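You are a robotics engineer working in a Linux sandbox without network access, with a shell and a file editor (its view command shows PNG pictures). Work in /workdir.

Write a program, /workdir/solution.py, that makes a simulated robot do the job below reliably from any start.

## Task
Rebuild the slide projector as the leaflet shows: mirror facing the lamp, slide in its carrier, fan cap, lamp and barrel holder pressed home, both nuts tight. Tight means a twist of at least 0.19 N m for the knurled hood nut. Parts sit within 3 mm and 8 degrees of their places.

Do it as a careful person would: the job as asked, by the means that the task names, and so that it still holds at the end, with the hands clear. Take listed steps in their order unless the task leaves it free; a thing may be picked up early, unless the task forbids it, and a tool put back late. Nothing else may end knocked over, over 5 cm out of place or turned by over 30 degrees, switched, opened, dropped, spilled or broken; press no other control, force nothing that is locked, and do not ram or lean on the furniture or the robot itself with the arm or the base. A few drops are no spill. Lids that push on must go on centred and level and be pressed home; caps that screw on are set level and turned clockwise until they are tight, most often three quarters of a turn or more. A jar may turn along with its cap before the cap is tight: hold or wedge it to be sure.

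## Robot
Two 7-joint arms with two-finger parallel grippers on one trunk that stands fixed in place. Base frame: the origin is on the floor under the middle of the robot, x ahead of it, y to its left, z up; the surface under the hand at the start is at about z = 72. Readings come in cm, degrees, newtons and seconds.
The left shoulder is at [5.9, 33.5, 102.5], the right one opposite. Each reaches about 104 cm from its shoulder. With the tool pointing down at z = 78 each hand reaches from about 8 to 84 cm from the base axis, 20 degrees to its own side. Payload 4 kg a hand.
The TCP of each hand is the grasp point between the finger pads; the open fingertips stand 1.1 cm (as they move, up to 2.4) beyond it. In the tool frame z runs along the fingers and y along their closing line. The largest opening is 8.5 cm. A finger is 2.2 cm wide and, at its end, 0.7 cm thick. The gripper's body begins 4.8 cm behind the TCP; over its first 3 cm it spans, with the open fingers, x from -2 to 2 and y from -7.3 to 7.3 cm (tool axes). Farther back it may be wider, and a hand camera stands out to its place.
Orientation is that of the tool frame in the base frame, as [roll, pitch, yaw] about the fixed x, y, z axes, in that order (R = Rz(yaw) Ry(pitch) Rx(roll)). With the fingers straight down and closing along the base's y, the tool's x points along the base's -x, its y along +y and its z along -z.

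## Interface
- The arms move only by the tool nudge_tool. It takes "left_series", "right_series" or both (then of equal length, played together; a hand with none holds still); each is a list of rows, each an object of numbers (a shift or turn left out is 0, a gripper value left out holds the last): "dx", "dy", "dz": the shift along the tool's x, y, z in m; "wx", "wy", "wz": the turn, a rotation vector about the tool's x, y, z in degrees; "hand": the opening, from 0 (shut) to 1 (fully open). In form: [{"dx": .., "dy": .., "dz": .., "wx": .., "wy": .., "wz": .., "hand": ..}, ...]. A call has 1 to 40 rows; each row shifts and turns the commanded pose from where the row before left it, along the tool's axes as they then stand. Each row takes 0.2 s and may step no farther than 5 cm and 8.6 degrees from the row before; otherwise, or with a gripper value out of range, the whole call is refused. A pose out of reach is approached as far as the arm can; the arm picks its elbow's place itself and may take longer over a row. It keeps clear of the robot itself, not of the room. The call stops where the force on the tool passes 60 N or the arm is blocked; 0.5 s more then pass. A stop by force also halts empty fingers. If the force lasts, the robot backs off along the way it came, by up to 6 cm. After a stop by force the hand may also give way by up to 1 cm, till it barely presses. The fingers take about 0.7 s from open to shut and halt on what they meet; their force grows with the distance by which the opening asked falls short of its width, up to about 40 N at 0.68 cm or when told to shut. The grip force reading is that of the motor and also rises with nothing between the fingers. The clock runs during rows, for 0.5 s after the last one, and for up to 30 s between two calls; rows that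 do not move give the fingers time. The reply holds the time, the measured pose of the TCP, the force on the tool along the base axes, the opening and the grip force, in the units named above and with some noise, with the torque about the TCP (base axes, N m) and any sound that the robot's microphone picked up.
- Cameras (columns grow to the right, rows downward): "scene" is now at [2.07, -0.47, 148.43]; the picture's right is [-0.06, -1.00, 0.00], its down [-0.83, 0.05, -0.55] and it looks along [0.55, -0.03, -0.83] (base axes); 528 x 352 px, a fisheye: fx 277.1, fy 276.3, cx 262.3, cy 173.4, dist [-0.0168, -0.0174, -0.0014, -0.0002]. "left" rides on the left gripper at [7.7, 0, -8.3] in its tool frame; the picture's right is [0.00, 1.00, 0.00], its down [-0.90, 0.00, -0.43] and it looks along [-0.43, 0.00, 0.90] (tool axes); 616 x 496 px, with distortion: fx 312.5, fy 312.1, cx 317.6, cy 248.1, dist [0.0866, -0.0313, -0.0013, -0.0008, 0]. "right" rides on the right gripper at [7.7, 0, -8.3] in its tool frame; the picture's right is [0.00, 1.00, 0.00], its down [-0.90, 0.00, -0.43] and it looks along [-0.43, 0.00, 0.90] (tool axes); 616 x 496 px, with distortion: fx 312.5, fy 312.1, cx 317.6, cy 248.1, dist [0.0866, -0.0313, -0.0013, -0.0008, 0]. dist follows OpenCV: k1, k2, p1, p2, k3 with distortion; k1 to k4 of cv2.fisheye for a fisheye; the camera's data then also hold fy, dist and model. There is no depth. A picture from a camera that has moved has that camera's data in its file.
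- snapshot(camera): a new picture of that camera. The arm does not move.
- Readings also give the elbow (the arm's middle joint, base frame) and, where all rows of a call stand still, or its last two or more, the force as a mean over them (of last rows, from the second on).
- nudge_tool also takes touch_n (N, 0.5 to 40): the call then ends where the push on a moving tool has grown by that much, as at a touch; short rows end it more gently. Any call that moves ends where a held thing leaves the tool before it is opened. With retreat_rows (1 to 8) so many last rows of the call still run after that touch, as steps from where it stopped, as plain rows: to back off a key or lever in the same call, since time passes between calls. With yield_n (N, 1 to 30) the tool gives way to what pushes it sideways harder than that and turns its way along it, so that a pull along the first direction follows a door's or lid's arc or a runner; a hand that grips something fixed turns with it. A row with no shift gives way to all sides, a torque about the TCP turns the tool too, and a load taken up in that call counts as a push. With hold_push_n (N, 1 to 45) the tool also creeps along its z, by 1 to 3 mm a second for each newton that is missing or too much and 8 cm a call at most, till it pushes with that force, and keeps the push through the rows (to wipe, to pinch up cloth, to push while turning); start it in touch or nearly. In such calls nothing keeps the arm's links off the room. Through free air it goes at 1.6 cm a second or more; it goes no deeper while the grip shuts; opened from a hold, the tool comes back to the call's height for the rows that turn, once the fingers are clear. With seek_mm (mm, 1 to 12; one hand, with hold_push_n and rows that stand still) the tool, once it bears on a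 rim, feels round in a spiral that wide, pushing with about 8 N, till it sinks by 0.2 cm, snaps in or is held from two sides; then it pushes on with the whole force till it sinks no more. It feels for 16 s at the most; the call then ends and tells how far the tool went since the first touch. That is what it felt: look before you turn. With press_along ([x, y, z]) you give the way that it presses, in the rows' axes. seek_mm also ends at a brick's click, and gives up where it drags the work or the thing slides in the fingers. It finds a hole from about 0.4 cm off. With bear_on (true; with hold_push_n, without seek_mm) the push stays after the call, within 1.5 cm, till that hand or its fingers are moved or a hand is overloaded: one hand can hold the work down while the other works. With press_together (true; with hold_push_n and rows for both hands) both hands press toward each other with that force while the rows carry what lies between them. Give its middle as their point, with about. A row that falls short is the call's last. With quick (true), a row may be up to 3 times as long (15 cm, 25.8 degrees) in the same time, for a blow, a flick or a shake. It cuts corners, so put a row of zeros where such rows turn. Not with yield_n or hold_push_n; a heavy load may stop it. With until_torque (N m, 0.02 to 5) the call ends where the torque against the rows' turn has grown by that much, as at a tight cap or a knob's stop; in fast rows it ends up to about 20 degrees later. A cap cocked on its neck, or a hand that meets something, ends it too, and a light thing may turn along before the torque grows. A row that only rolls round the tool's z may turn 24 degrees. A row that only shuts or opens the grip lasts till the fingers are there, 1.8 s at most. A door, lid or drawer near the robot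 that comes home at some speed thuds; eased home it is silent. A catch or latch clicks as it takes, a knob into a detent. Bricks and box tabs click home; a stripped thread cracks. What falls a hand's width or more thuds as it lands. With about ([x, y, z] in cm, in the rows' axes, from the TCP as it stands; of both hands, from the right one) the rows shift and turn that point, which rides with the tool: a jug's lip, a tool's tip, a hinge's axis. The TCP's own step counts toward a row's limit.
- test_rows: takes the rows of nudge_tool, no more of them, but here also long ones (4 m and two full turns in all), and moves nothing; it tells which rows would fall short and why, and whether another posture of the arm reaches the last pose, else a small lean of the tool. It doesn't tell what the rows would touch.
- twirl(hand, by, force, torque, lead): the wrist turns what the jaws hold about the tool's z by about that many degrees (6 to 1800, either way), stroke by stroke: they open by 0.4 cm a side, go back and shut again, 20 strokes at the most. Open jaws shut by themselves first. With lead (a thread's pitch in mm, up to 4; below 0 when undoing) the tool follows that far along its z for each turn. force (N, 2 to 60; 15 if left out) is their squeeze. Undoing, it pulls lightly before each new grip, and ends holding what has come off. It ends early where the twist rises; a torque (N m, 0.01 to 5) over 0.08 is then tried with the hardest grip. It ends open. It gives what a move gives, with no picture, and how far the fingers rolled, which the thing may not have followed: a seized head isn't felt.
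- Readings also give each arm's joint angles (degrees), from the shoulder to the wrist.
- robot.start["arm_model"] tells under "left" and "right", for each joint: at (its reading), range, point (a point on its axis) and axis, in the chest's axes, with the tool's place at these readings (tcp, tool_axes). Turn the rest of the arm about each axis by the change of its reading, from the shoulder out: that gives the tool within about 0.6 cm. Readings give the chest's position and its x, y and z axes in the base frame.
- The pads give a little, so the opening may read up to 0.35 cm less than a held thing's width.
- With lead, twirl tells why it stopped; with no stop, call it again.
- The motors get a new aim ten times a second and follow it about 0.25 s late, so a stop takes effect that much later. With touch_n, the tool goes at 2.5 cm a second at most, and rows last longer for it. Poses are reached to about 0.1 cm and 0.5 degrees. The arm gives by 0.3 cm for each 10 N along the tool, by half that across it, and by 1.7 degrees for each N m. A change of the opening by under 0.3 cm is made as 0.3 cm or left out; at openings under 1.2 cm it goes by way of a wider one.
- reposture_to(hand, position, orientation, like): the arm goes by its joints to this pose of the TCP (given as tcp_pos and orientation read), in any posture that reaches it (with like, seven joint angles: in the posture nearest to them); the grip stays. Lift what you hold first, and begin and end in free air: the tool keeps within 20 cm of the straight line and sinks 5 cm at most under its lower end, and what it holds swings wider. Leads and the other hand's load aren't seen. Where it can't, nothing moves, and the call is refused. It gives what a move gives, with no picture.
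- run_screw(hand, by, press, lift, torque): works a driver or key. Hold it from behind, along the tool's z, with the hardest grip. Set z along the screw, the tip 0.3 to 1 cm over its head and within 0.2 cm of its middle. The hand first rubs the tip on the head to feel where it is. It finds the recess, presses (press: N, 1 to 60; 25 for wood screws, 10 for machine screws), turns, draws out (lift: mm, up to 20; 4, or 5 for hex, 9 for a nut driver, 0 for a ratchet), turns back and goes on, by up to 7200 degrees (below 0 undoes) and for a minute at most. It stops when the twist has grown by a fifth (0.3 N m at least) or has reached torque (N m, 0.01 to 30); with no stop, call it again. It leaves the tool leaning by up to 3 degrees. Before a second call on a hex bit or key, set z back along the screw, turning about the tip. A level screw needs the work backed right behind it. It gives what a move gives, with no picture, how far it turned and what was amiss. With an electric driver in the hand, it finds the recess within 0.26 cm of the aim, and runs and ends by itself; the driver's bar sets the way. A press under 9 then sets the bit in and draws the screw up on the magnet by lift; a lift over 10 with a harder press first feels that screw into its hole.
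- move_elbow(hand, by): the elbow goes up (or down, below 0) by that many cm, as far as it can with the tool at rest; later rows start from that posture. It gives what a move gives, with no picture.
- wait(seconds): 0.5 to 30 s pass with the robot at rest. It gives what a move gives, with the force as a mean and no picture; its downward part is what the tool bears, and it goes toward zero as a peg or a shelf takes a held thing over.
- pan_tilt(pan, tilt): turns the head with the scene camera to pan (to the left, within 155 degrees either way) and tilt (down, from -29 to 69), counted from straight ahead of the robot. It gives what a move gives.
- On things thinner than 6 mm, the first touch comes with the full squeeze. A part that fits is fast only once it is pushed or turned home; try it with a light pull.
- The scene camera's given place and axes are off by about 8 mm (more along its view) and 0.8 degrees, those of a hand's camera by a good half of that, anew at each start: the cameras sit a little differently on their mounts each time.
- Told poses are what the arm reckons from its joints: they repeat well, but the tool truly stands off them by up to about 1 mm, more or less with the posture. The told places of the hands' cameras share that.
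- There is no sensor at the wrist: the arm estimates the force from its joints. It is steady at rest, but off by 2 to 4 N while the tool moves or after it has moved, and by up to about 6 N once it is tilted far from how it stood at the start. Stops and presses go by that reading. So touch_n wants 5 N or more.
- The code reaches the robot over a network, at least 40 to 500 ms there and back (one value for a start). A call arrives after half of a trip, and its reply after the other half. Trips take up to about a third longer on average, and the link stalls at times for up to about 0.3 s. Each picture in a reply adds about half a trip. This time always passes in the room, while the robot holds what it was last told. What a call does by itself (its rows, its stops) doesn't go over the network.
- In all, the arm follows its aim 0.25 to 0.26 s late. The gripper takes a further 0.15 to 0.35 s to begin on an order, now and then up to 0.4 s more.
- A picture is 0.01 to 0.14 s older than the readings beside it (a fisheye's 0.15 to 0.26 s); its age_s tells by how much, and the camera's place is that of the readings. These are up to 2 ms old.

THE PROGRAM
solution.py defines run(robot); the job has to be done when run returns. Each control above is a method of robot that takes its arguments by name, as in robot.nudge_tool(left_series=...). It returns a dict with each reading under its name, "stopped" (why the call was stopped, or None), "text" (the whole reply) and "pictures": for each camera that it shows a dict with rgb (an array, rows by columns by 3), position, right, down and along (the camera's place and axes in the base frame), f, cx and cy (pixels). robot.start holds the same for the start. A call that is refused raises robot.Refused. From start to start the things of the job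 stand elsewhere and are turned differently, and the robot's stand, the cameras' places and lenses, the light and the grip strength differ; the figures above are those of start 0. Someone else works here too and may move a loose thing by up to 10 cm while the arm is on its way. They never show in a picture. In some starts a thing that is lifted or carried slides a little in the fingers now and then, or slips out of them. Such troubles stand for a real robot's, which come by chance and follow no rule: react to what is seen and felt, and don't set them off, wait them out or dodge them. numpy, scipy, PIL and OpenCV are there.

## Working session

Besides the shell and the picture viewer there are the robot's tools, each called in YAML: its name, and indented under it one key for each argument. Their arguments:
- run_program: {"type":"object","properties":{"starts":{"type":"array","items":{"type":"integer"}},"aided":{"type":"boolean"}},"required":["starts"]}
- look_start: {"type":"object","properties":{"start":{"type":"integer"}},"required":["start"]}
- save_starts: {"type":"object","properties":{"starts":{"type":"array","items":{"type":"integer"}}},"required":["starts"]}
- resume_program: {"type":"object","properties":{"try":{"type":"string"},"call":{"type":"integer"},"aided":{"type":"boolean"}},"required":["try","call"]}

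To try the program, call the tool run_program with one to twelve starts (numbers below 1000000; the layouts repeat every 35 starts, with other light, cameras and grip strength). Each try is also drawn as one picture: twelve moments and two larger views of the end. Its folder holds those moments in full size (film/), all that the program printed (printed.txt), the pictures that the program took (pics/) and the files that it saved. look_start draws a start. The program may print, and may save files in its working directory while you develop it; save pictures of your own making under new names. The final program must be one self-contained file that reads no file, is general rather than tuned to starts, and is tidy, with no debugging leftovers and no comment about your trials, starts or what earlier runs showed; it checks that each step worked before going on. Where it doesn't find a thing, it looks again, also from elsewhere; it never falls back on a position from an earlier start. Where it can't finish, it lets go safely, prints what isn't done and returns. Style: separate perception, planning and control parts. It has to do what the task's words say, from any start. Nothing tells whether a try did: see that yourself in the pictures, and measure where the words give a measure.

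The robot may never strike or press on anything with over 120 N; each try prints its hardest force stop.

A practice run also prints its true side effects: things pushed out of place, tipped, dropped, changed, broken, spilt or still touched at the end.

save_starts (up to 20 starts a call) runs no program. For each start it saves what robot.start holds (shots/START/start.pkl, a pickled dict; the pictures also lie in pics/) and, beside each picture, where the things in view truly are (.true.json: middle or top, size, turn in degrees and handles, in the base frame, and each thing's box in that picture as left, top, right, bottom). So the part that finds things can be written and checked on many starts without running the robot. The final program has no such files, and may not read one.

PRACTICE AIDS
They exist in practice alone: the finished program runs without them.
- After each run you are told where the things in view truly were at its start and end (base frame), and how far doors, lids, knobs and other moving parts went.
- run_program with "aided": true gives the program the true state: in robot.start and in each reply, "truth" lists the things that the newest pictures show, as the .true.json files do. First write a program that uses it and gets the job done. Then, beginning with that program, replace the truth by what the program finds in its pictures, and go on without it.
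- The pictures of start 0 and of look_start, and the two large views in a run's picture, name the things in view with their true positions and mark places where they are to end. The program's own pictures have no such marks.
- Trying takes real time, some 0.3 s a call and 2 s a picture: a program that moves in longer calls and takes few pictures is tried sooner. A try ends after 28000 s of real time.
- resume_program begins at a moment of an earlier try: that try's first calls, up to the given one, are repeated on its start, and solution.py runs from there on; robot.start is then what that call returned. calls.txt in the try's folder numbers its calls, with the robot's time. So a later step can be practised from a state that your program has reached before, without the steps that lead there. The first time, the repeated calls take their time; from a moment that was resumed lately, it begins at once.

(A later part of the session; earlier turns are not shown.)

```bash
cd /workdir; cat src/00_head.py src/10_geometry.py src/20_shapes.py
```

```text
"""Rebuild the slide projector in the order of its leaflet.

The file has five parts:
  geometry    poses, convex solids and the shapes of the parts, the base and the gripper
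  perception  finds those shapes in the hand cameras' pictures and fits their poses
  planning    arm kinematics, clearances and the choice of hand, grasp and way
  control     moves the arms, picks parts up and seats them
  job         the leaflet's steps, each checked before the next begins

Lengths are in cm, angles in degrees, forces in newtons; poses are 4 x 4 matrices.
"""
from copy import copy
from dataclasses import dataclass
from functools import cached_property, lru_cache
from itertools import product

import cv2
import numpy as np
from scipy.spatial import ConvexHull
from scipy.spatial.transform import Rotation


# ======================================================================================
# Geometry: poses and solids
# ======================================================================================

X, Y, Z = np.eye(3)


def unit(v):
    v = np.asarray(v, float)
    return v / np.maximum(np.linalg.norm(v, axis=-1, keepdims=True), 1e-12)


def pose_of(position=(0, 0, 0), rotation=None):
    pose = np.eye(4)
    pose[:3, 3] = position
    if rotation is not None:
        pose[:3, :3] = rotation
    return pose


def shift(x=0.0, y=0.0, z=0.0):
    return pose_of((x, y, z))


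def turn(axis, degrees=1.0):
    """The rotation by the rotation vector axis * degrees, as a pose."""
    return pose_of(rotation=Rotation.from_rotvec(np.multiply(axis, degrees), degrees=True).as_matrix())


def inverse(pose):
    return pose_of(-pose[:3, 3] @ pose[:3, :3], pose[:3, :3].T)


def apply(pose, points):
    return np.asarray(points, float) @ pose[:3, :3].T + pose[:3, 3]


def rotation_vector(pose):
    return Rotation.from_matrix(pose[..., :3, :3]).as_rotvec(degrees=True)


def offset_between(start, end):
    """Shift and rotation vector, in the outer frame's axes, that take start to end."""
    return np.r_[end[:3, 3] - start[:3, 3], rotation_vector(end[:3, :3] @ start[:3, :3].T)]


def offset_by(pose, offset):
    """The pose shifted and turned about its own origin; undoes offset_between."""
    return pose_of(pose[:3, 3] + offset[:3], turn(offset[3:])[:3, :3] @ pose[:3, :3])


def apart(a, b):
    """Distance and angle between two poses."""
    offset = offset_between(a, b)
    return np.linalg.norm(offset[:3]), np.linalg.norm(offset[3:])


def angle_between(a, b):
    return np.degrees(np.arccos(np.clip(unit(a) @ unit(b), -1, 1)))


class Solid:
    """The convex hull of some points, in one colour."""

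    def __init__(self, points, colour):
        self.points, self.colour = np.asarray(points, float), colour
        self.low, self.high = self.points.min(0), self.points.max(0)
        self.hull = ConvexHull(self.points)
        _, first = np.unique(self.hull.equations.round(4) + 0.0, axis=0, return_index=True)
        self.planes = self.hull.equations[first]

    def edges(self):
        """Each edge as its two corners' indices and the normals of its two faces."""
        normals = self.hull.equations[:, :3]
        for face, (corners, neighbours) in enumerate(zip(self.hull.simplices, self.hull.neighbors)):
            for k, other in enumerate(neighbours):
                if other > face and normals[face] @ normals[other] < 0.9999:
                    yield corners[k - 1], corners[k - 2], normals[face], normals[other]


def box(xs, ys, zs, colour):
    """A box from its extents; a single number stands for plus and minus that much."""
    return Solid(list(product(*[(-e, e) if np.isscalar(e) else e for e in (xs, ys, zs)])), colour)


def rounded_box(xs, ys, zs, radius, colour):
    core = box(xs, ys, zs, colour).points
    inward = np.sign(core.mean(0) - core)
    arc = np.radians([0, 30, 60, 89.5])
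    ball = np.array([(np.cos(a) * np.cos(b), np.cos(a) * np.sin(b), np.sin(a)) for a, b in product(arc, arc)])
    return Solid((core[:, None] + inward[:, None] * radius * (1 - ball)).reshape(-1, 3), colour)


def prism(xs, section, colour):
    """A section of (y, z) corners, drawn out along x."""
    return Solid([(x, y, z) for x in xs for y, z in section], colour)


def lathe(profile, colour, at=(0, 0), sides=32):
    """A body of revolution about an upright axis, from (z, radius) pairs."""
    angles = np.arange(sides) * 2 * np.pi / sides
    return Solid([(at[0] + r * np.cos(a), at[1] + r * np.sin(a), z) for z, r in profile for a in angles], colour)


def rod(zs, radius, colour, at=(0, 0), sides=32):
    return lathe([(z, radius) for z in zs], colour, at, sides)


def spot(z, radius, colour="hole", at=(0, 0)):
    """A hole or a pane, drawn as a flat disc on a face."""
    return rod((z - 0.012, z + 0.012), radius, colour, at, sides=24)


def moved(pose, solids):
    return [Solid(apply(pose, s.points), s.colour) for s in solids]


def mirrored(solids):
    """The solids together with their mirror images across y = 0."""
    return solids + [Solid(s.points * (1, -1, 1), s.colour) for s in solids]


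class Shape:
    """A union of solids, with points sampled along its edges and over its skin."""

    def __init__(self, solids, spacing):
        self.solids, self.spacing = solids, spacing
        self.planes = np.vstack([s.planes for s in solids])
        self.firsts = np.cumsum([0] + [len(s.planes) for s in solids[:-1]])
        self.colours = np.array([s.colour for s in solids])
        self.centres = np.array([s.points.mean(0) for s in solids])
        self.corners = np.vstack([s.points for s in solids])
        self.middle = (self.corners.min(0) + self.corners.max(0)) / 2
        self.half_size = self.corners.max(0) - self.middle
        self.radius = np.linalg.norm(self.corners - self.middle, axis=1).max()

    def depths(self, points):
        """How far each point lies outside each solid; below zero it is inside."""
        return np.maximum.reduceat(points @ self.planes[:, :3].T + self.planes[:, 3], self.firsts, axis=1)

    def distance(self, points):
        return self.depths(points).min(1)

    def gap_to(self, points, enough):
        """The least distance of any of the points, counted up to enough."""
        points = points[(abs(points - self.middle) < self.half_size + enough).all(1)]
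        for solid in self.solids:
            near = points[((points > solid.low - max(enough, 0)) & (points < solid.high + max(enough, 0))).all(1)]
            if len(near):
                enough = min(enough, (near @ solid.planes[:, :3].T + solid.planes[:, 3]).max(1).min())
        return enough

    def hides(self, eye, points, margin):
        """Whether the shape, grown by margin, stands between the eye and each point."""
        normals = self.planes[:, :3].astype(np.float32)
        at_eye = (normals @ eye + self.planes[:, 3] - margin).astype(np.float32)
        slope = (points - eye).astype(np.float32) @ normals.T
        slope[slope == 0] = 1e-9
        crossing = -at_eye / slope
        enter = np.maximum.reduceat(np.where(slope < 0, crossing, 0), self.firsts, axis=1)
        leave = np.minimum.reduceat(np.where(slope > 0, crossing, 1), self.firsts, axis=1)
        return (np.maximum(enter, 0) < np.minimum(leave, 1)).any(1)

    @cached_property
    def outline(self):
        """Edge samples: points, tangents, the normals on both sides, lengths and solids."""
        rows = []
        for index, solid in enumerate(self.solids):
            for a, b, left, right in solid.edges():
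                start, run = solid.points[a], solid.points[b] - solid.points[a]
                length = np.linalg.norm(run)
                count = max(1, round(length / self.spacing))
                if length > 0.03:
                    rows += [np.r_[start + run * (k + 0.5) / count, run / length, left, right, length / count, index]
                             for k in range(count)]
        rows = np.array(rows)
        keep = self.distance(rows[:, :3]) > -0.02
        for face, other in ((rows[:, 6:9], rows[:, 9:12]), (rows[:, 9:12], rows[:, 6:9])):
            beyond = rows[:, :3] + 0.04 * unit(other - face * (other * face).sum(1, keepdims=True))
            same_colour = self.colours[rows[:, 13].astype(int), None] == self.colours
            goes_on = ((self.depths(beyond - 0.005 * face) < 0) & same_colour).any(1)
            sharp = (face * other).sum(1) < 0.8
            keep &= ~(sharp & goes_on & (self.distance(beyond + 0.005 * face) > 0))
        rows = rows[keep]
        return rows[:, :3], rows[:, 3:6], rows[:, 6:9], rows[:, 9:12], rows[:, 12], rows[:, 13].astype(int)

    @cached_property
    def skin(self):
        """Points spread evenly over the outside, with their normals and colours."""
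        random = np.random.default_rng(0)
        points, normals, colours = [], [], []
        for solid in self.solids:
            triangles = solid.points[solid.hull.simplices]
            areas = np.linalg.norm(np.cross(triangles[:, 1] - triangles[:, 0], triangles[:, 2] - triangles[:, 0]), axis=1) / 2
            count = int(areas.sum() / (1.5 * self.spacing) ** 2) + 1
            chosen = np.searchsorted(np.cumsum(areas), (np.arange(count) + 0.5) / count * areas.sum())
            points.append(np.einsum("nk,nkd->nd", random.dirichlet((1, 1, 1), count), triangles[chosen]))
            normals.append(solid.hull.equations[chosen, :3])
            colours += [solid.colour] * count
        points, normals = np.vstack(points), np.vstack(normals)
        outside = self.distance(points + 0.005 * normals) > 0
        return points[outside], normals[outside], np.array(colours)[outside]

    @cached_property
    def cloud(self):
        """Surface points for judging clearances, edges first, about 0.25 cm apart or wider."""
        points = np.vstack([self.outline[0], self.skin[0]])
        _, first = np.unique(np.floor(points / 0.25).astype(int), axis=0, return_index=True)
        return points[first]


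# ======================================================================================
# Geometry: the gripper, the kit and the bench
# ======================================================================================

FULL_GAP = 8.5


def fingertip(gap):
    """How far the fingertips stand beyond the TCP at this opening."""
    return np.interp(gap, (0, 1.72, 3.43, 5.12, 6.83, 8.51), (2.41, 2.41, 2.30, 2.07, 1.66, 1.08))


def pad_solids(gap):
    face, tip = gap / 2, fingertip(gap)
    corner = [(0.62 + 0.48 * np.cos(a), tip - 0.48 + 0.48 * np.sin(a)) for a in np.radians([0, 22.5, 45, 67.5, 90])]
    profile = [(side * x, z) for side in (-1, 1) for x, z in corner + [(1.1, tip - 3.74)]]
    return mirrored([Solid([(x, y, z) for x, z in profile for y in ys], colour)
                     for ys, colour in (((face, face + 0.15), "black"), ((face + 0.15, face + 0.66), "grey"))])


def hand_solids(gap):
    """The gripper behind its pads, with camera and wrist, in the tool frame."""
    face, tip = gap / 2, fingertip(gap)
    knuckle = np.interp(gap, (0, FULL_GAP), (5.4, 7.3))
    finger = [prism((-0.75, 0.75), [(face + 0.66, tip - 0.6), (face + 1.25, tip - 1.3), (face + 1.3, tip - 4.2),
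                                    (face + 0.66, tip - 4.2)], "black"),
              prism((-0.9, 0.9), [(face + 0.1, tip - 3.8), (face + 1.35, tip - 3.6), (face + 2.8, tip - 5.2),
                                  (face + 2.8, tip - 6.2), (face + 0.1, tip - 5.6)], "black"),
              prism((-1.45, 1.45), [(face + 1.7, tip - 4.9), (face + 2.8, tip - 4.7), (knuckle, -6.2), (knuckle, -9.5),
                                    (face + 1.7, -9.5)], "black"),
              prism((-2, 2), [(face, tip - 5.7), (face + 1.2, tip - 5.4), (3.2, -8.5), (0.5, -8.5), (0.5, -6.8)], "black")]
    return mirrored(finger) + [box(2, 4.2, (-9, -5.2), "black"), rod((-15, -7.8), 4.1, "black", sides=12),
                               rod((-35, -15), 4.9, "white", sides=12), box((-5.5, -3), 2.8, (-12.2, -8), "black"),
                               box((3, 7.7), 4.9, (-16.7, -13.1), "white")]


@lru_cache(maxsize=None)
def _gripper(gap, with_camera):
    camera = [box((6.4, 9.8), 1.5, (-13.5, -8.1), "black")] if with_camera else []
    return Shape(pad_solids(gap) + hand_solids(gap) + camera, 1.0)


def gripper(gap, with_camera=True):
    return _gripper(round(float(gap), 1), with_camera)


OPEN_PADS = Shape(pad_solids(8.51), 0.2)
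OPEN_HAND = Shape(hand_solids(8.51), 1.0)


@dataclass(frozen=True)
class Pinch:
    """A way to hold a part: across an axis of that width, at one of some points."""
    across: tuple
    width: float
    points: tuple
    cost: float = 0.0


@dataclass(frozen=True, eq=False)
class Kind:
    """What is known of a thing beforehand."""
    name: str
    shape: Shape
    mark: str = None            # the colour by which it is looked for
    downs: tuple = (-Z,)        # its own directions that may point down when it lies still
    folds: int = 1              # it is the same after a turn of 360 / folds degrees about its z
    pinches: tuple = ()
    rolls: bool = False         # it is round about its z, or nearly
    tips: tuple = ()            # more directions that may point down when it is let go: it then tips upright

    @cached_property
    def alike(self):
        return [turn(Z, 360 * k / self.folds) for k in range(self.folds)]


ROUND = 24


def on_axis(*heights):
    return tuple((0, 0, z) for z in heights)


def tilted(degrees):
    """The direction that points down when an upright thing leans by so much."""
    return turn(Y, -degrees)[:3, :3] @ -Z


def channels(xs, ys, zs, colour):
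    """Two upright U channels that face each other across y = 0."""
    (inner, outer), (lips, web, back) = xs, ys
    return mirrored([box(outer, (web, back), zs, colour), box((inner, outer), (lips, web), zs, colour),
                     box((-outer, -inner), (lips, web), zs, colour)])


def cradle(half_length, zs, colour):
    foot, floor, lips = zs
    return [box(half_length, 2.06, (foot, floor), colour)] + mirrored(
        [prism((-half_length, half_length), [(0.92, floor), (2.06, floor), (2.06, lips)], colour)])


def facing_x(x, z, solids):
    return moved(shift(x, 0, z) @ turn(Y, 90), solids)


# The base's x runs from the fan to the barrel; its origin is on the table under its middle.
DECK, OPTICAL_AXIS = 3.02, 6.52
FAN_X, POST_X, POST_Y, LAMP_X, CARRIER_X, CRADLE_X = -10.0, -11.0, 3.4, -3.4, 6.8, 11.2
MIRROR_X, BRASS_X, GREEN_X, STEEL_X = -6.2, -0.5, 1.7, 3.9


def base_solids():
    slot = [box(0.75, 2.93, (DECK, 4.02), "black")] + channels((0.34, 0.75), (2.05, 2.54, 2.93), (4.02, 5.88), "black")
    lug = Solid([(a * r, b * r, z) for a, b in product((-1, 1), repeat=2)
                 for z, r in ((DECK, 0.53), (3.8, 0.53), (4.2, 0.25))], "grey")
    solids = [rounded_box(14.75, 5.62, (0.38, DECK), 0.57, "grey"),
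              box((8.8, 10.35), (-5.92, -5.62), (1.12, 2.03), "red"),
              box((-7.78, 1.29), (-5.64, -5.62), (0.92, 2.34), "label"),
              rod((DECK, 4.1), 1.41, "black", (FAN_X, 0)),
              lathe([(4.1, 0.3), (7.36, 0.3), (7.48, 0.18)], "steel", (FAN_X, 0), 16),
              rod((DECK, 4.31), 1.42, "white", (LAMP_X, 0)),
              Solid([(x, y, z) for y in (-1.39, 1.39)
                     for x, z in ((8.03, DECK), (8.47, DECK), (8.47, 5.24), (8.18, 5.66), (8.03, 5.66))], "grey")]
    solids += mirrored([spot(4.31, 0.18, at=(LAMP_X, 0.6)),
                        rod((DECK, 10.48), 0.5, "steel", (POST_X, POST_Y), 24),
                        lathe([(10.48, 0.31), (11.63, 0.31), (11.83, 0.16)], "steel", (POST_X, POST_Y), 16),
                        box((CRADLE_X - 0.8, CRADLE_X + 0.8), (2.06, 3.52), (DECK, 4.99), "grey"),
                        spot(4.99, 0.31, at=(CRADLE_X, 2.8))]
                       + moved(shift(-13.08, 3.98), [lug]) + moved(shift(4.33, 3.98), [lug]))
    solids += moved(shift(CARRIER_X), channels((0.74, 1.14), (2.74, 3.24, 3.64), (DECK, 5.09), "grey"))
    solids += moved(shift(CRADLE_X), cradle(2.02, (DECK, 4.53, 5.64), "grey"))
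    for x in (MIRROR_X, BRASS_X, GREEN_X, STEEL_X):
        solids += moved(shift(x), slot)
    return solids


def board_solids():
    solids = [box(7.98, 12.47, (0, 1), "wood"), box((3, 5.95), (4, 11.87), (1, 2.35), "wood"),
              box((2.72, 6.31), (-2.97, 0.61), (1, 2.27), "wood")]
    solids += moved(shift(-3.58, 1.01) @ turn(Z, 90), channels((0.74, 1.14), (2.74, 3.24, 3.64), (1, 2.1), "wood"))
    return solids + moved(shift(-4.2, 8.82), cradle(2.0, (1, 1.58, 2.68), "wood"))


RACK_SLOTS = [shift(3.1 * k, 0, 3.7) for k in range(-2, 3)]


def rack_solids():
    solids = [box(7.78, 3.59, (0, 1.18), "wood")]
    for k, slot in enumerate(RACK_SLOTS):
        widths = (0.2, 0.59) if k == 2 else (0.35, 0.74)
        solids += moved(shift(slot[0, 3]), channels(widths, (2.1, 2.57, 2.95), (1.18, 2.48), "wood"))
    return solids


def bench_solids():
    """The wall, the other kits with their leaflets and the floor before the table, in the frame of the base."""
    leaflet = [(24.3, 0), (39.4, 26.3), (44.5, 0)]
    return ([prism(xs, leaflet, "white") for xs in ((-95, -52), (51.3, 95))]
            + [box(95, (45, 55), (0, 60), "white"), box(95, (-90, -34), (0, 0.4), "black"),
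               box((-61, -41.5), (-8.4, 8.4), (0, 1.2), "wood"), box((-61, -42.3), (-7.5, 7.5), (1.2, 4.2), "steel"),
               box((-65, -43), (11.8, 15.8), (0, 3.2), "red"), box((-95, -63), (-9, 21), (0, 10), "green"),
               box((42.5, 95), (-9, 11.9), (0, 1.7), "wood"), box((43.7, 52), (-8, 10), (1.7, 4), "red"),
               box((47.5, 95), (-8, 11), (4, 16), "steel")])


def wheel_solids():
    blade = [box((0.75, 2.33), 0.1, (0.3, 1.21), "red")]
    return ([rod((0, 0.3), 2.39, "red"), rod((0.3, 2.38), 0.8, "red", sides=24), spot(2.38, 0.34), spot(0, 0.34)]
            + [solid for k in range(8) for solid in moved(turn(Z, 45 * k), blade)])


def lamp_solids():
    dome = [(4.4 + 1.2 * np.sin(a), 1.21 * np.cos(a)) for a in np.radians([0, 15, 30, 45, 60, 75, 88])]
    return ([rod((0, 1.16), 1.2, "steel"), rod((1.16, 4.4), 1.15, "glass"), lathe(dome, "blue")]
            + mirrored([lathe([(0, 0.18), (-0.85, 0.18), (-1.0, 0.09)], "brass", (0, 0.6), 12)]))


def plate(name, colour, panes, thickness=0.6):
    """A square frame whose x is square to its faces."""
    shape = Shape([box(thickness / 2, 2.49, 2.49, colour)] + panes, 0.15)
    beside = 0.58 - thickness / 2
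    edges = Pinch(Y, 5.0, on_axis(1.4, 2.0) + tuple((x, 0, z) for x in (beside, -beside) for z in (1.4, 0)))
    return Kind(name, shape, colour, (X, -X, -Z), 1, (edges,))


def round_panes(front, back):
    return [pane for x, colour in ((0.3, front), (-0.3, back)) if colour for pane in facing_x(x, 0, [spot(0, 1.94, colour)])]


BASE = Kind("projector base", Shape(base_solids(), 0.3), "grey")
BOARD = Kind("parts board", Shape(board_solids(), 0.35), "wood")
RACK = Kind("lens rack", Shape(rack_solids(), 0.25), "wood", folds=2)
LEAFLET = Kind("leaflet", Shape([prism((-21.1, 21.1), [(-9.7, 0), (5.2, 26.4), (9.7, 0)], "white")], 0.8))
BENCH = Kind("bench", Shape(bench_solids(), 0.8))

WHEEL = Kind("fan wheel", Shape(wheel_solids(), 0.15), "red", (-Z, tilted(146), Z), 8,
             (Pinch(Y, 1.6, on_axis(2.0, 2.4)), Pinch(Y, 4.76, on_axis(0.6, 0, 0.2), cost=3)), True, (tilted(30), tilted(58)))
CAP = Kind("fan cap", Shape([lathe([(0, 0.8), (1.1, 0.8), (1.18, 0.7)], "white"), spot(0, 0.3)], 0.1), "white", (-Z, Z, X), ROUND,
           (Pinch(Y, 1.6, on_axis(0.85, 0.6, 0.3, 0, 1.15)), Pinch(Z, 1.18, on_axis(0.59), cost=4)), True)
LAMP = Kind("lamp", Shape(lamp_solids(), 0.15), "blue", tuple(turn(Z, a)[:3, 0] for a in (0, 45, 90, 135)), 2,
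            (*[Pinch(turn(Z, a)[:3, 1], 2.3, on_axis(3.2, 2.4), cost=0.004 * min(a, 180 - a)) for a in range(0, 180, 10)],
             Pinch(Z, 6.6, on_axis(2.3), cost=6)), True)
MIRROR = plate("mirror", "black", round_panes("pane", None))
BRASS_LENS = plate("brass-framed lens", "brass", round_panes("pane", "pane"))
GREEN_FILTER = plate("green heat filter", "green", round_panes("pane", "pane"))
STEEL_LENS = plate("steel-framed lens", "steel", round_panes("pane", "pane"))
SLIDE = plate("slide", "white", [box(0.16, 1.75, 1.2, "picture")], 0.3)
PLATES = (GREEN_FILTER, BRASS_LENS, MIRROR, SLIDE, STEEL_LENS)
HOOD = Kind("hood", Shape([box(9.42, 4.88, (0, 7.83), "teal"), box((-2.03, 3.55), 1.97, (7.83, 9.8), "chimney")]
                          + mirrored([spot(7.83, 0.33, at=(-6.72, POST_Y))]) + facing_x(9.42, 3.6, [spot(0, 1.7)]), 0.3),
            "teal", (-Z, Y, -Y), 1, (Pinch(X, 5.6, ((0.76, 0, 9.2),)), Pinch(Y, 3.95, ((0.3, 0, 9.2),), cost=2)))
NUT = Kind("hood nut", Shape([rod((0, 0.58), 0.7, "black"), rod((0.58, 1.46), 1.21, "black"), spot(1.46, 0.31),
                              spot(0, 0.31)], 0.1), "black", (-Z, Z, X, tilted(48.7)), ROUND,
           (Pinch(Y, 2.4, on_axis(1.2, 0.9, 0.6)), Pinch(Z, 1.46, on_axis(0.73), cost=4)), True)
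CARRIER = Kind("slide carrier", Shape([box(0.7, 3.18, (0, 0.84), "orange")]
                                      + channels((0.2, 0.7), (1.82, 2.55, 3.18), (0.84, 4.45), "orange"), 0.15),
               "orange", (-Z, X, Z, Y), 2, (Pinch(Y, 6.36, on_axis(3.5, 2.6, 1.0) + ((0.3, 0, 3.5), (-0.3, 0, 3.5))),
                                           Pinch(X, 1.4, ((0, 2.7, 3.6), (0, -2.7, 3.6), (0, 0, 0.5)), cost=4),
                                           Pinch(Z, 0.84, on_axis(0.42), cost=3), Pinch(-Z, 0.84, on_axis(0.42), cost=3)))
BARREL = Kind("lens barrel", Shape([rod((0, 4.8), 1.96, "black"), rod((4.8, 6.1), 2.39, "steel"), spot(6.1, 1.68, "pane")], 0.2),
              "black", (tilted(85), -Z, Z), ROUND,
              (Pinch(Y, 3.95, on_axis(2.9, 2.0)), Pinch(Y, 4.78, on_axis(5.3), cost=3), Pinch(Z, 6.1, on_axis(3.05), cost=8)), True)
HOLDER = Kind("barrel holder", Shape([box(0.67, 3.18, (3.58, 4.29), "brass")] + mirrored(
    [box(0.67, (2.41, 3.18), (0, 3.58), "brass"), lathe([(0, 0.29), (-1.05, 0.29), (-1.15, 0.2)], "steel", (0, 2.8), 16)]), 0.15),
              "brass", (X, -Z, Z, Y), 2, (Pinch(Y, 6.36, on_axis(3.2, 2.2, 1.2)), Pinch(X, 1.34, on_axis(4.15, 3.9), cost=1),
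                                          Pinch(Z, 0.71, on_axis(3.93), cost=3), Pinch(-Z, 0.71, on_axis(3.93), cost=3),
                                          Pinch(Y, 0.77, ((0, 2.8, 2), (0, -2.8, 2)), cost=4)))
```

```bash
cd /workdir; cat src/30_edges.py src/35_colours.py
```

```text
# ======================================================================================
# Perception: views and the fitting of a shape's edges to them
# ======================================================================================

CAMERA_IN_TOOL = shift(7.7, 0, -8.35) @ turn(Y, -25.5) @ turn(Z, 90)


class Camera:
    """A hand camera and what has been learnt about its mount and its colours."""

    def __init__(self):
        self.mount = CAMERA_IN_TOOL.copy()
        self.table_rgb = None


class View:
    """One picture of a hand camera, with the tool's pose and opening when it was taken."""

    def __init__(self, picture, camera, tool, gap):
        self.camera, self.tool, self.gap, self.rgb = camera, tool, gap, picture["rgb"]
        self.load = []      # what the hand holds, as screens
        self.soft = cv2.GaussianBlur(np.float32(self.rgb), (0, 0), 0.9)
        self.focal = np.array([picture["f"], picture.get("fy", picture["f"])])
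        self.centre = np.array([picture["cx"], picture["cy"]])
        self.distortion = np.array(picture["dist"], float)
        self.size = np.array(self.rgb.shape[1::-1])
        self.tone = cv2.GaussianBlur(np.sqrt(self.rgb.astype(np.float32) + 6) * 16, (0, 0), 0.6)

    @property
    def pose(self):
        return self.tool @ self.camera.mount

    @property
    def eye(self):
        return self.pose[:3, 3]

    @property
    def fingers(self):
        """The hand as something that hides other things."""
        return gripper(self.gap, with_camera=False), self.tool, 0.06

    def from_tool(self):
        """The same view with the tool's frame for the world's."""
        view = copy(self)
        view.tool = np.eye(4)
        return view

    def project(self, points):
        """Pixels of points; those far outside the field of view get (-100, -100)."""
        local = apply(inverse(self.pose), points)
        x, y = np.moveaxis(local[..., :2] / np.maximum(local[..., 2:], 1e-3), -1, 0)
        k1, k2, p1, p2, k3 = self.distortion
        r2 = np.minimum(x * x + y * y, 2.5)
        gain = 1 + r2 * (k1 + r2 * (k2 + r2 * k3))
        bent = np.stack([x * gain + 2 * p1 * x * y + p2 * (r2 + 2 * x * x),
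                         y * gain + 2 * p2 * x * y + p1 * (r2 + 2 * y * y)], -1)
        return np.where(r2[..., None] < 2.5, bent * self.focal + self.centre, -100.0)

    def rays(self, pixels):
        matrix = np.array([[self.focal[0], 0, self.centre[0]], [0, self.focal[1], self.centre[1]], [0, 0, 1]])
        flat = cv2.undistortPoints(np.asarray(pixels, float).reshape(-1, 1, 2), matrix, self.distortion)[:, 0]
        return unit(np.c_[flat, np.ones(len(flat))] @ self.pose[:3, :3].T)

    def on_level(self, pixels, z):
        """Where the rays through these pixels meet the level z."""
        rays = self.rays(pixels)
        return self.eye + rays * (z - self.eye[2]) / np.minimum(rays[:, 2:], -1e-3)

    def inside(self, pixels, border=3):
        return ((pixels >= border) & (pixels < self.size - border)).all(-1)

    def in_sight(self, points, screens):
        seen = self.inside(self.project(points))
        seen[seen] = ~hidden(self.eye, points[seen], screens)
        return seen


def hidden(eye, points, screens):
    """Whether any of the (shape, pose, margin) stands between the eye and each point."""
    covered = np.zeros(len(points), bool)
    for shape, pose, margin in screens:
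        index = np.flatnonzero(~covered)
        start, ends = apply(inverse(pose), eye), apply(inverse(pose), points[index])
        run = ends - start
        nearest = np.clip(run @ (shape.middle - start) / (run * run).sum(1), 0, 1)
        near = np.linalg.norm(start + nearest[:, None] * run - shape.middle, axis=1) < shape.radius + 0.3
        if near.any():
            covered[index[near]] = shape.hides(start, ends[near], margin)
    return covered


def sample(image, pixels):
    """An image's values at a (rows, columns, 2) array of pixel positions."""
    pixels = pixels.astype(np.float32)
    return cv2.remap(image, pixels[..., 0], pixels[..., 1], cv2.INTER_LINEAR, borderMode=cv2.BORDER_REPLICATE)


class Contour:
    """Those edge samples of a posed shape that one view can show."""

    def __init__(self, view, shape, pose, others):
        points, tangents, left, right, lengths, _ = shape.outline
        sight = unit(apply(inverse(pose), view.eye) - points)
        facing_left, facing_right = (left * sight).sum(1), (right * sight).sum(1)
        silhouette = facing_left * facing_right < 0
        crease = ((left * right).sum(1) < 0.8) & (facing_left > 0) & (facing_right > 0)
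        foreshortening = np.linalg.norm(np.cross(tangents, sight), axis=1)
        index = np.flatnonzero((silhouette | crease) & (foreshortening > 0.25))
        index = index[view.in_sight(apply(pose, points[index] + 0.03 * sight[index]), [(shape, pose, -0.015)] + others)]
        self.view, self.index = view, index
        self.points, self.tangents, self.silhouette = points[index], tangents[index], silhouette[index]
        ranges = np.linalg.norm(apply(pose, self.points) - view.eye, axis=1)
        self.lengths = lengths[index] * foreshortening[index] * view.focal[0] / ranges

    def match(self, pose, reach):
        """Search across each edge, reach pixels either way, for the picture's edge.

        Returns the samples, the pixel shift per cm of their movement, the offsets found
        in pixels and how much each of them counts.
        """
        view, points = self.view, apply(pose, self.points)
        pixels = view.project(points)
        motion = np.stack([view.project(points + 0.01 * axis) - pixels for axis in (X, Y, Z)], 1) / 0.01
        along = unit(np.einsum("nd,ndk->nk", self.tangents @ pose[:3, :3].T, motion))
        across = along[:, ::-1] * (1, -1)
        step = max(0.5, reach / 10)
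        offsets = np.arange(-int(reach / step) - 2, int(reach / step) + 3) * step
        line = pixels[:, None] + offsets[:, None] * across[:, None]
        profile = sum(sample(view.tone, line + side * along[:, None]) for side in (-1.2, 0, 1.2)) / 3
        slope = np.linalg.norm(profile[:, 2:] - profile[:, :-2], axis=2) / (2 * step) * max(1.0, step)
        before, here, after = slope[:, :-2], slope[:, 1:-1], slope[:, 2:]
        peaks = np.where((here >= before) & (here > after), here, 0)
        best = (peaks * np.exp(-0.5 * (offsets[2:-2] / (0.6 * reach)) ** 2)).argmax(1)
        rows = np.arange(len(best))
        before, here, after = before[rows, best], here[rows, best], after[rows, best]
        vertex = np.clip(0.5 * (before - after) / np.minimum(before - 2 * here + after, -1e-6), -0.5, 0.5)
        contrast = np.maximum(peaks[rows, best] - 2.5, 0)
        weights = contrast / (contrast + 8) * view.inside(pixels)
        return points, np.einsum("ndk,nk->nd", motion, across), offsets[2:-2][best] + vertex * step, weights


def twist_rows(points, pull, origin):
    """How shifts (cm) and turns (degrees) about origin move the points across their edges."""
    return np.c_[pull, np.radians(np.cross(points - origin, pull))]


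def solve_robustly(rows, offsets, weights, prior, prior_offset, reach):
    """The step that best explains the offsets, outliers aside."""
    step, spread = np.zeros(rows.shape[1]), max(0.6, reach / 3)
    for width in (2 * spread, spread, spread):
        trust = weights / (1 + ((offsets - rows @ step) / width) ** 2) ** 2
        information = rows.T @ (rows * trust[:, None]) + prior
        step = np.linalg.solve(information, rows.T @ (trust * offsets) + prior @ prior_offset)
    return step


@dataclass
class Fit:
    pose: np.ndarray
    support: float          # the share of the expected edges that the pictures show
    seen: float             # the length of the expected edges, in pixels
    colours: float = 0.0    # how well the pictures' colours agree, from -1 to 1
    footing: float = 1.0    # how well a thing can rest in that pose, from 0 to 1

    @property
    def merit(self):
        return self.support * self.seen / (self.seen + 60) * np.clip(0.5 + self.colours, 0, 1.1) * self.footing

    @property
    def confirms(self):
        """Whether it is good enough for a thing that was expected just there."""
        return self.support > 0.43 and self.seen > 60 and self.colours > -0.35


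def fit_edges(shape, pose, views, spread, reaches, others=(), expected=None):
    """Move a shape till its edges lie on those of the views.

    The spread tells how far it may be from the expected pose: six numbers, or rows of six
    for as many ways to be off. The reaches are the search widths in pixels, one for each round.
    """
    to_middle, ways = shift(*shape.middle), np.diag(spread) if np.ndim(spread) == 1 else spread
    centred, prior = pose @ to_middle, np.linalg.inv(ways.T @ ways)
    anchor = centred if expected is None else expected @ to_middle
    outlined, support, seen = None, 0.0, 0.0
    for reach in reaches:
        if outlined is None or np.any(np.greater(apart(outlined, pose), (0.6, 3))):
            contours = [Contour(view, shape, pose, [view.fingers, *view.load, *others]) for view in views]
            contours, outlined = [contour for contour in contours if len(contour.points) > 3], pose
        if not contours:
            return Fit(pose, 0.0, 0.0)
        points, pull, offsets, weights = map(np.concatenate, zip(*[contour.match(pose, reach) for contour in contours]))
        lengths = np.concatenate([contour.lengths for contour in contours])
        rows = twist_rows(points, pull, centred[:3, 3])
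        step = solve_robustly(rows, offsets, weights * lengths / 4, prior, offset_between(centred, anchor), reach)
        centred = offset_by(centred, step)
        pose, seen = centred @ inverse(to_middle), lengths.sum()
        support = (lengths * np.minimum(2 * weights, 1) * np.exp(-0.5 * ((offsets - rows @ step) / 0.8) ** 2)).sum() / seen
    return Fit(pose, support, seen)


def find_pads(views):
    """Shift the camera on its mount till the open pads lie where its pictures show them."""
    view = views[0].from_tool()
    tone = np.median([v.tone.mean(2) for v in views], 0).astype(np.float32)
    contour = Contour(view, OPEN_PADS, view.tool, [(OPEN_HAND, view.tool, 0)])
    points, tangents = contour.points[contour.silhouette], contour.tangents[contour.silhouette]
    across = unit(view.project(points + 0.01 * tangents) - view.project(points))[:, ::-1] * (2, -2)
    shifts = np.array(list(product(np.arange(-1.6, 1.61, 0.12), repeat=3)))
    scores = []
    for some in np.array_split(shifts, 10):
        pixels = view.project(points - some[:, None])
        scores.append(np.sqrt(abs(sample(tone, pixels + across) - sample(tone, pixels - across))).mean(1))
    view.camera.mount = shift(*shifts[np.concatenate(scores).argmax()]) @ view.camera.mount
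    calibrate(views, None, (6, 5, 4, 3, 2))


def calibrate(views, base_pose, reaches):
    """Fit one camera's mount to the open pads and, if its pose is given, to the base."""
    camera = views[0].camera
    prior = np.diag(1 / np.square([0.5, 0.5, 0.5, 0.4, 0.4, 0.4, 1, 1, 1, 0.1, 0.1, 3]))
    for reach in reaches:
        blocks = []
        for view in views:
            sights = [(OPEN_PADS, view.tool, [(OPEN_HAND, view.tool, 0)])]
            if base_pose is not None:
                sights.append((BASE.shape, base_pose, [view.fingers]))
            for shape, pose, others in sights:
                contour = Contour(view, shape, pose, others)
                if len(contour.points) > 3:
                    points, pull, offsets, weights = contour.match(pose, reach)
                    by_mount = -twist_rows(apply(inverse(view.tool), points), pull @ view.tool[:3, :3], camera.mount[:3, 3])
                    by_base = twist_rows(points, pull, pose[:3, 3]) * (shape is BASE.shape)
                    blocks.append(np.c_[by_mount, by_base, offsets, weights * contour.lengths / 4])
        table = np.vstack(blocks)
        back = np.r_[offset_between(camera.mount, CAMERA_IN_TOOL), np.zeros(6)]
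        step = solve_robustly(table[:, :12], table[:, 12], table[:, 13], prior, back, reach)
        camera.mount = offset_by(camera.mount, step[:6])
        base_pose = None if base_pose is None else offset_by(base_pose, step[6:])
    return base_pose


# ======================================================================================
# Perception: colours
# ======================================================================================

# Brightness, its spread, red over green and blue over green: logarithms, against the table top.
TINTS = {"table": (-0.03, 0.36, 0.0, 0.0), "wood": (0.25, 0.5, 0.28, -0.3), "brass": (0.3, 0.4, 0.29, -0.7),
         "orange": (0.25, 0.45, 0.68, -0.79), "red": (0.0, 0.45, 1.15, -0.19), "green": (-0.15, 0.45, -0.4, -0.46),
         "teal": (0.0, 0.4, -0.18, -0.05), "blue": (-0.1, 0.5, -0.12, 0.3), "white": (0.68, 0.25, 0.09, -0.09),
         "steel": (0.3, 0.38, 0.1, -0.08), "glass": (0.41, 0.2, 0.09, -0.1), "grey": (-0.5, 0.42, 0.01, 0.05),
         "black": (-0.8, 0.45, 0.06, 0.0), "hole": (-1.5, 0.5, 0.04, 0.02), "chimney": (-0.7, 0.6, 0.02, 0.0)}
NEUTRAL = np.array([0.05, -0.02])
STRAY = 25          # the likelihood of a pixel that shows none of these


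def tints(rgb, table_rgb):
    """Brightness and hue; the hue is freed of the warmer light that fills the shade."""
    logs = np.log(rgb / np.float32(table_rgb) + np.float32(0.08))
    brightness = np.maximum(np.maximum(logs[..., 0], logs[..., 1]), logs[..., 2])
    return brightness, logs[..., ::2] - logs[..., 1:2] + (brightness[..., None] - 0.08) * np.float32([0.06, -0.09])


def likelihood(brightness, hue, colour):
    """How well pixels suit a colour; glare and shade mostly change its saturation."""
    level, spread, *centre = TINTS[colour]
    saturation = np.linalg.norm(centre - NEUTRAL)
    along = unit(centre - NEUTRAL + 1e-3)
    widths = (0.03 + 0.25 * saturation, 0.025 + 0.07 * saturation) if colour != "table" else (0.022, 0.017)
    misfit = ((hue - np.float32(centre)) @ np.float32(np.c_[along, along[::-1] * (1, -1)] / widths)) ** 2
    misfit = misfit[..., 0] + misfit[..., 1] + ((brightness - level) / spread) ** 2
    return (1 + misfit / 7) ** -5 / float(spread * widths[0] * widths[1])


def learn_table_colour(views):
    """The commonest hue in the views of one camera is that of the table top."""
    rgb = np.vstack([view.soft[:int(0.6 * view.size[1]):4, ::4].reshape(-1, 3) for view in views])
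    rgb = rgb[(rgb.min(1) > 45) & (rgb.max(1) < 190)]
    hue = np.log(rgb[:, ::2] / rgb[:, 1:2])
    counts, reds, blues = np.histogram2d(*hue.T, bins=80, range=[(-0.4, 0.4)] * 2)
    red, blue = np.unravel_index(cv2.GaussianBlur(counts, (0, 0), 1.2).argmax(), counts.shape)
    near = np.linalg.norm(hue - (reds[red] + 0.005, blues[blue] + 0.005), axis=1) < 0.035
    views[0].camera.table_rgb = np.median(rgb[near], 0)


class Window:
    """A square pinhole cut-out of a view, weighed against what the known things put there."""

    def __init__(self, view, world, without, target, field_of_view, half):
        along = unit(target - view.eye)
        right = unit(np.cross(view.pose[:3, 1], along))
        self.pose = pose_of(view.eye, np.column_stack([right, np.cross(along, right), along]))
        self.half, self.focal = half, half / field_of_view
        columns, rows = np.meshgrid(*[np.arange(-half, half + 1) / self.focal] * 2)
        pixels = view.project(apply(self.pose, np.dstack([columns, rows, np.ones_like(rows)])))
        self.tints = tints(sample(view.soft, pixels), view.camera.table_rgb)

        blind = self.canvas()
        self.paint(blind, gripper(view.gap, with_camera=False).solids, view.tool)
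        for thing in (world.bench, world.leaflet):
            if thing.pose is not None and thing not in without:
                self.paint(blind, thing.kind.shape.solids, thing.pose)
        self.visible = view.inside(pixels) & (cv2.dilate(blind, None) == 0)
        masks = {}
        for thing in world.known(without):
            if self.shows(thing):
                for solid in thing.kind.shape.solids:
                    self.paint(masks.setdefault(solid.colour, self.canvas()), [solid], thing.pose)
        self.backdrop = likelihood(*self.tints, "table") + sum(
            likelihood(*self.tints, colour) * cv2.dilate(mask, None) for colour, mask in masks.items() if colour in TINTS)
        self.evidence = lru_cache(maxsize=None)(self.weigh)

    def canvas(self, half=None):
        return np.zeros((2 * (half or self.half) + 1,) * 2, np.uint8)

    def shows(self, thing):
        x, y, z = apply(inverse(self.pose), thing.middle)
        return np.hypot(x, y) < 1.42 * z * self.half / self.focal + 1.5 * thing.kind.shape.radius

    def project(self, points):
        """Pixels, counted from the middle of the window."""
        local = apply(inverse(self.pose), points)
        return local[..., :2] / np.maximum(local[..., 2:], 1) * self.focal

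    def paint(self, canvas, solids, pose, labels=None):
        """Fill in the solids, one after the other, cut off 1 cm before the camera."""
        to_camera = inverse(self.pose) @ pose
        for solid in solids:
            points = apply(to_camera, solid.points)
            near = points[:, 2] < 1
            if near.any():
                ahead, run = points[~near, None], points[near] - points[~near, None]
                points = np.vstack([ahead[:, 0], (ahead + run * (1 - ahead[..., 2:]) / run[..., 2:]).reshape(-1, 3)])
            if len(points):
                pixels = np.int32(16 * (points[:, :2] / points[:, 2:] * self.focal + len(canvas) // 2))
                cv2.fillConvexPoly(canvas, cv2.convexHull(pixels), labels.get(solid.colour, 0) if labels else 1, shift=4)

    def weigh(self, colour):
        """From 1, where only this colour explains a pixel, to -1, where only the backdrop does."""
        suits = likelihood(*self.tints, colour)
        return np.float32((suits - self.backdrop) / (suits + self.backdrop + STRAY) * self.visible)

    def stencils(self, shape, pose, half=None):
        """For each colour of the posed shape, the pixels that show it."""
        labels = {colour: k + 1 for k, colour in enumerate(set(shape.colours) & set(TINTS))}
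        heights = (shape.centres @ pose[2, :3]).round(2)
        canvas = self.canvas(half)
        self.paint(canvas, [shape.solids[k] for k in heights.argsort(kind="stable")], pose, labels)
        return {colour: np.float32(canvas == label) for colour, label in labels.items()}
```

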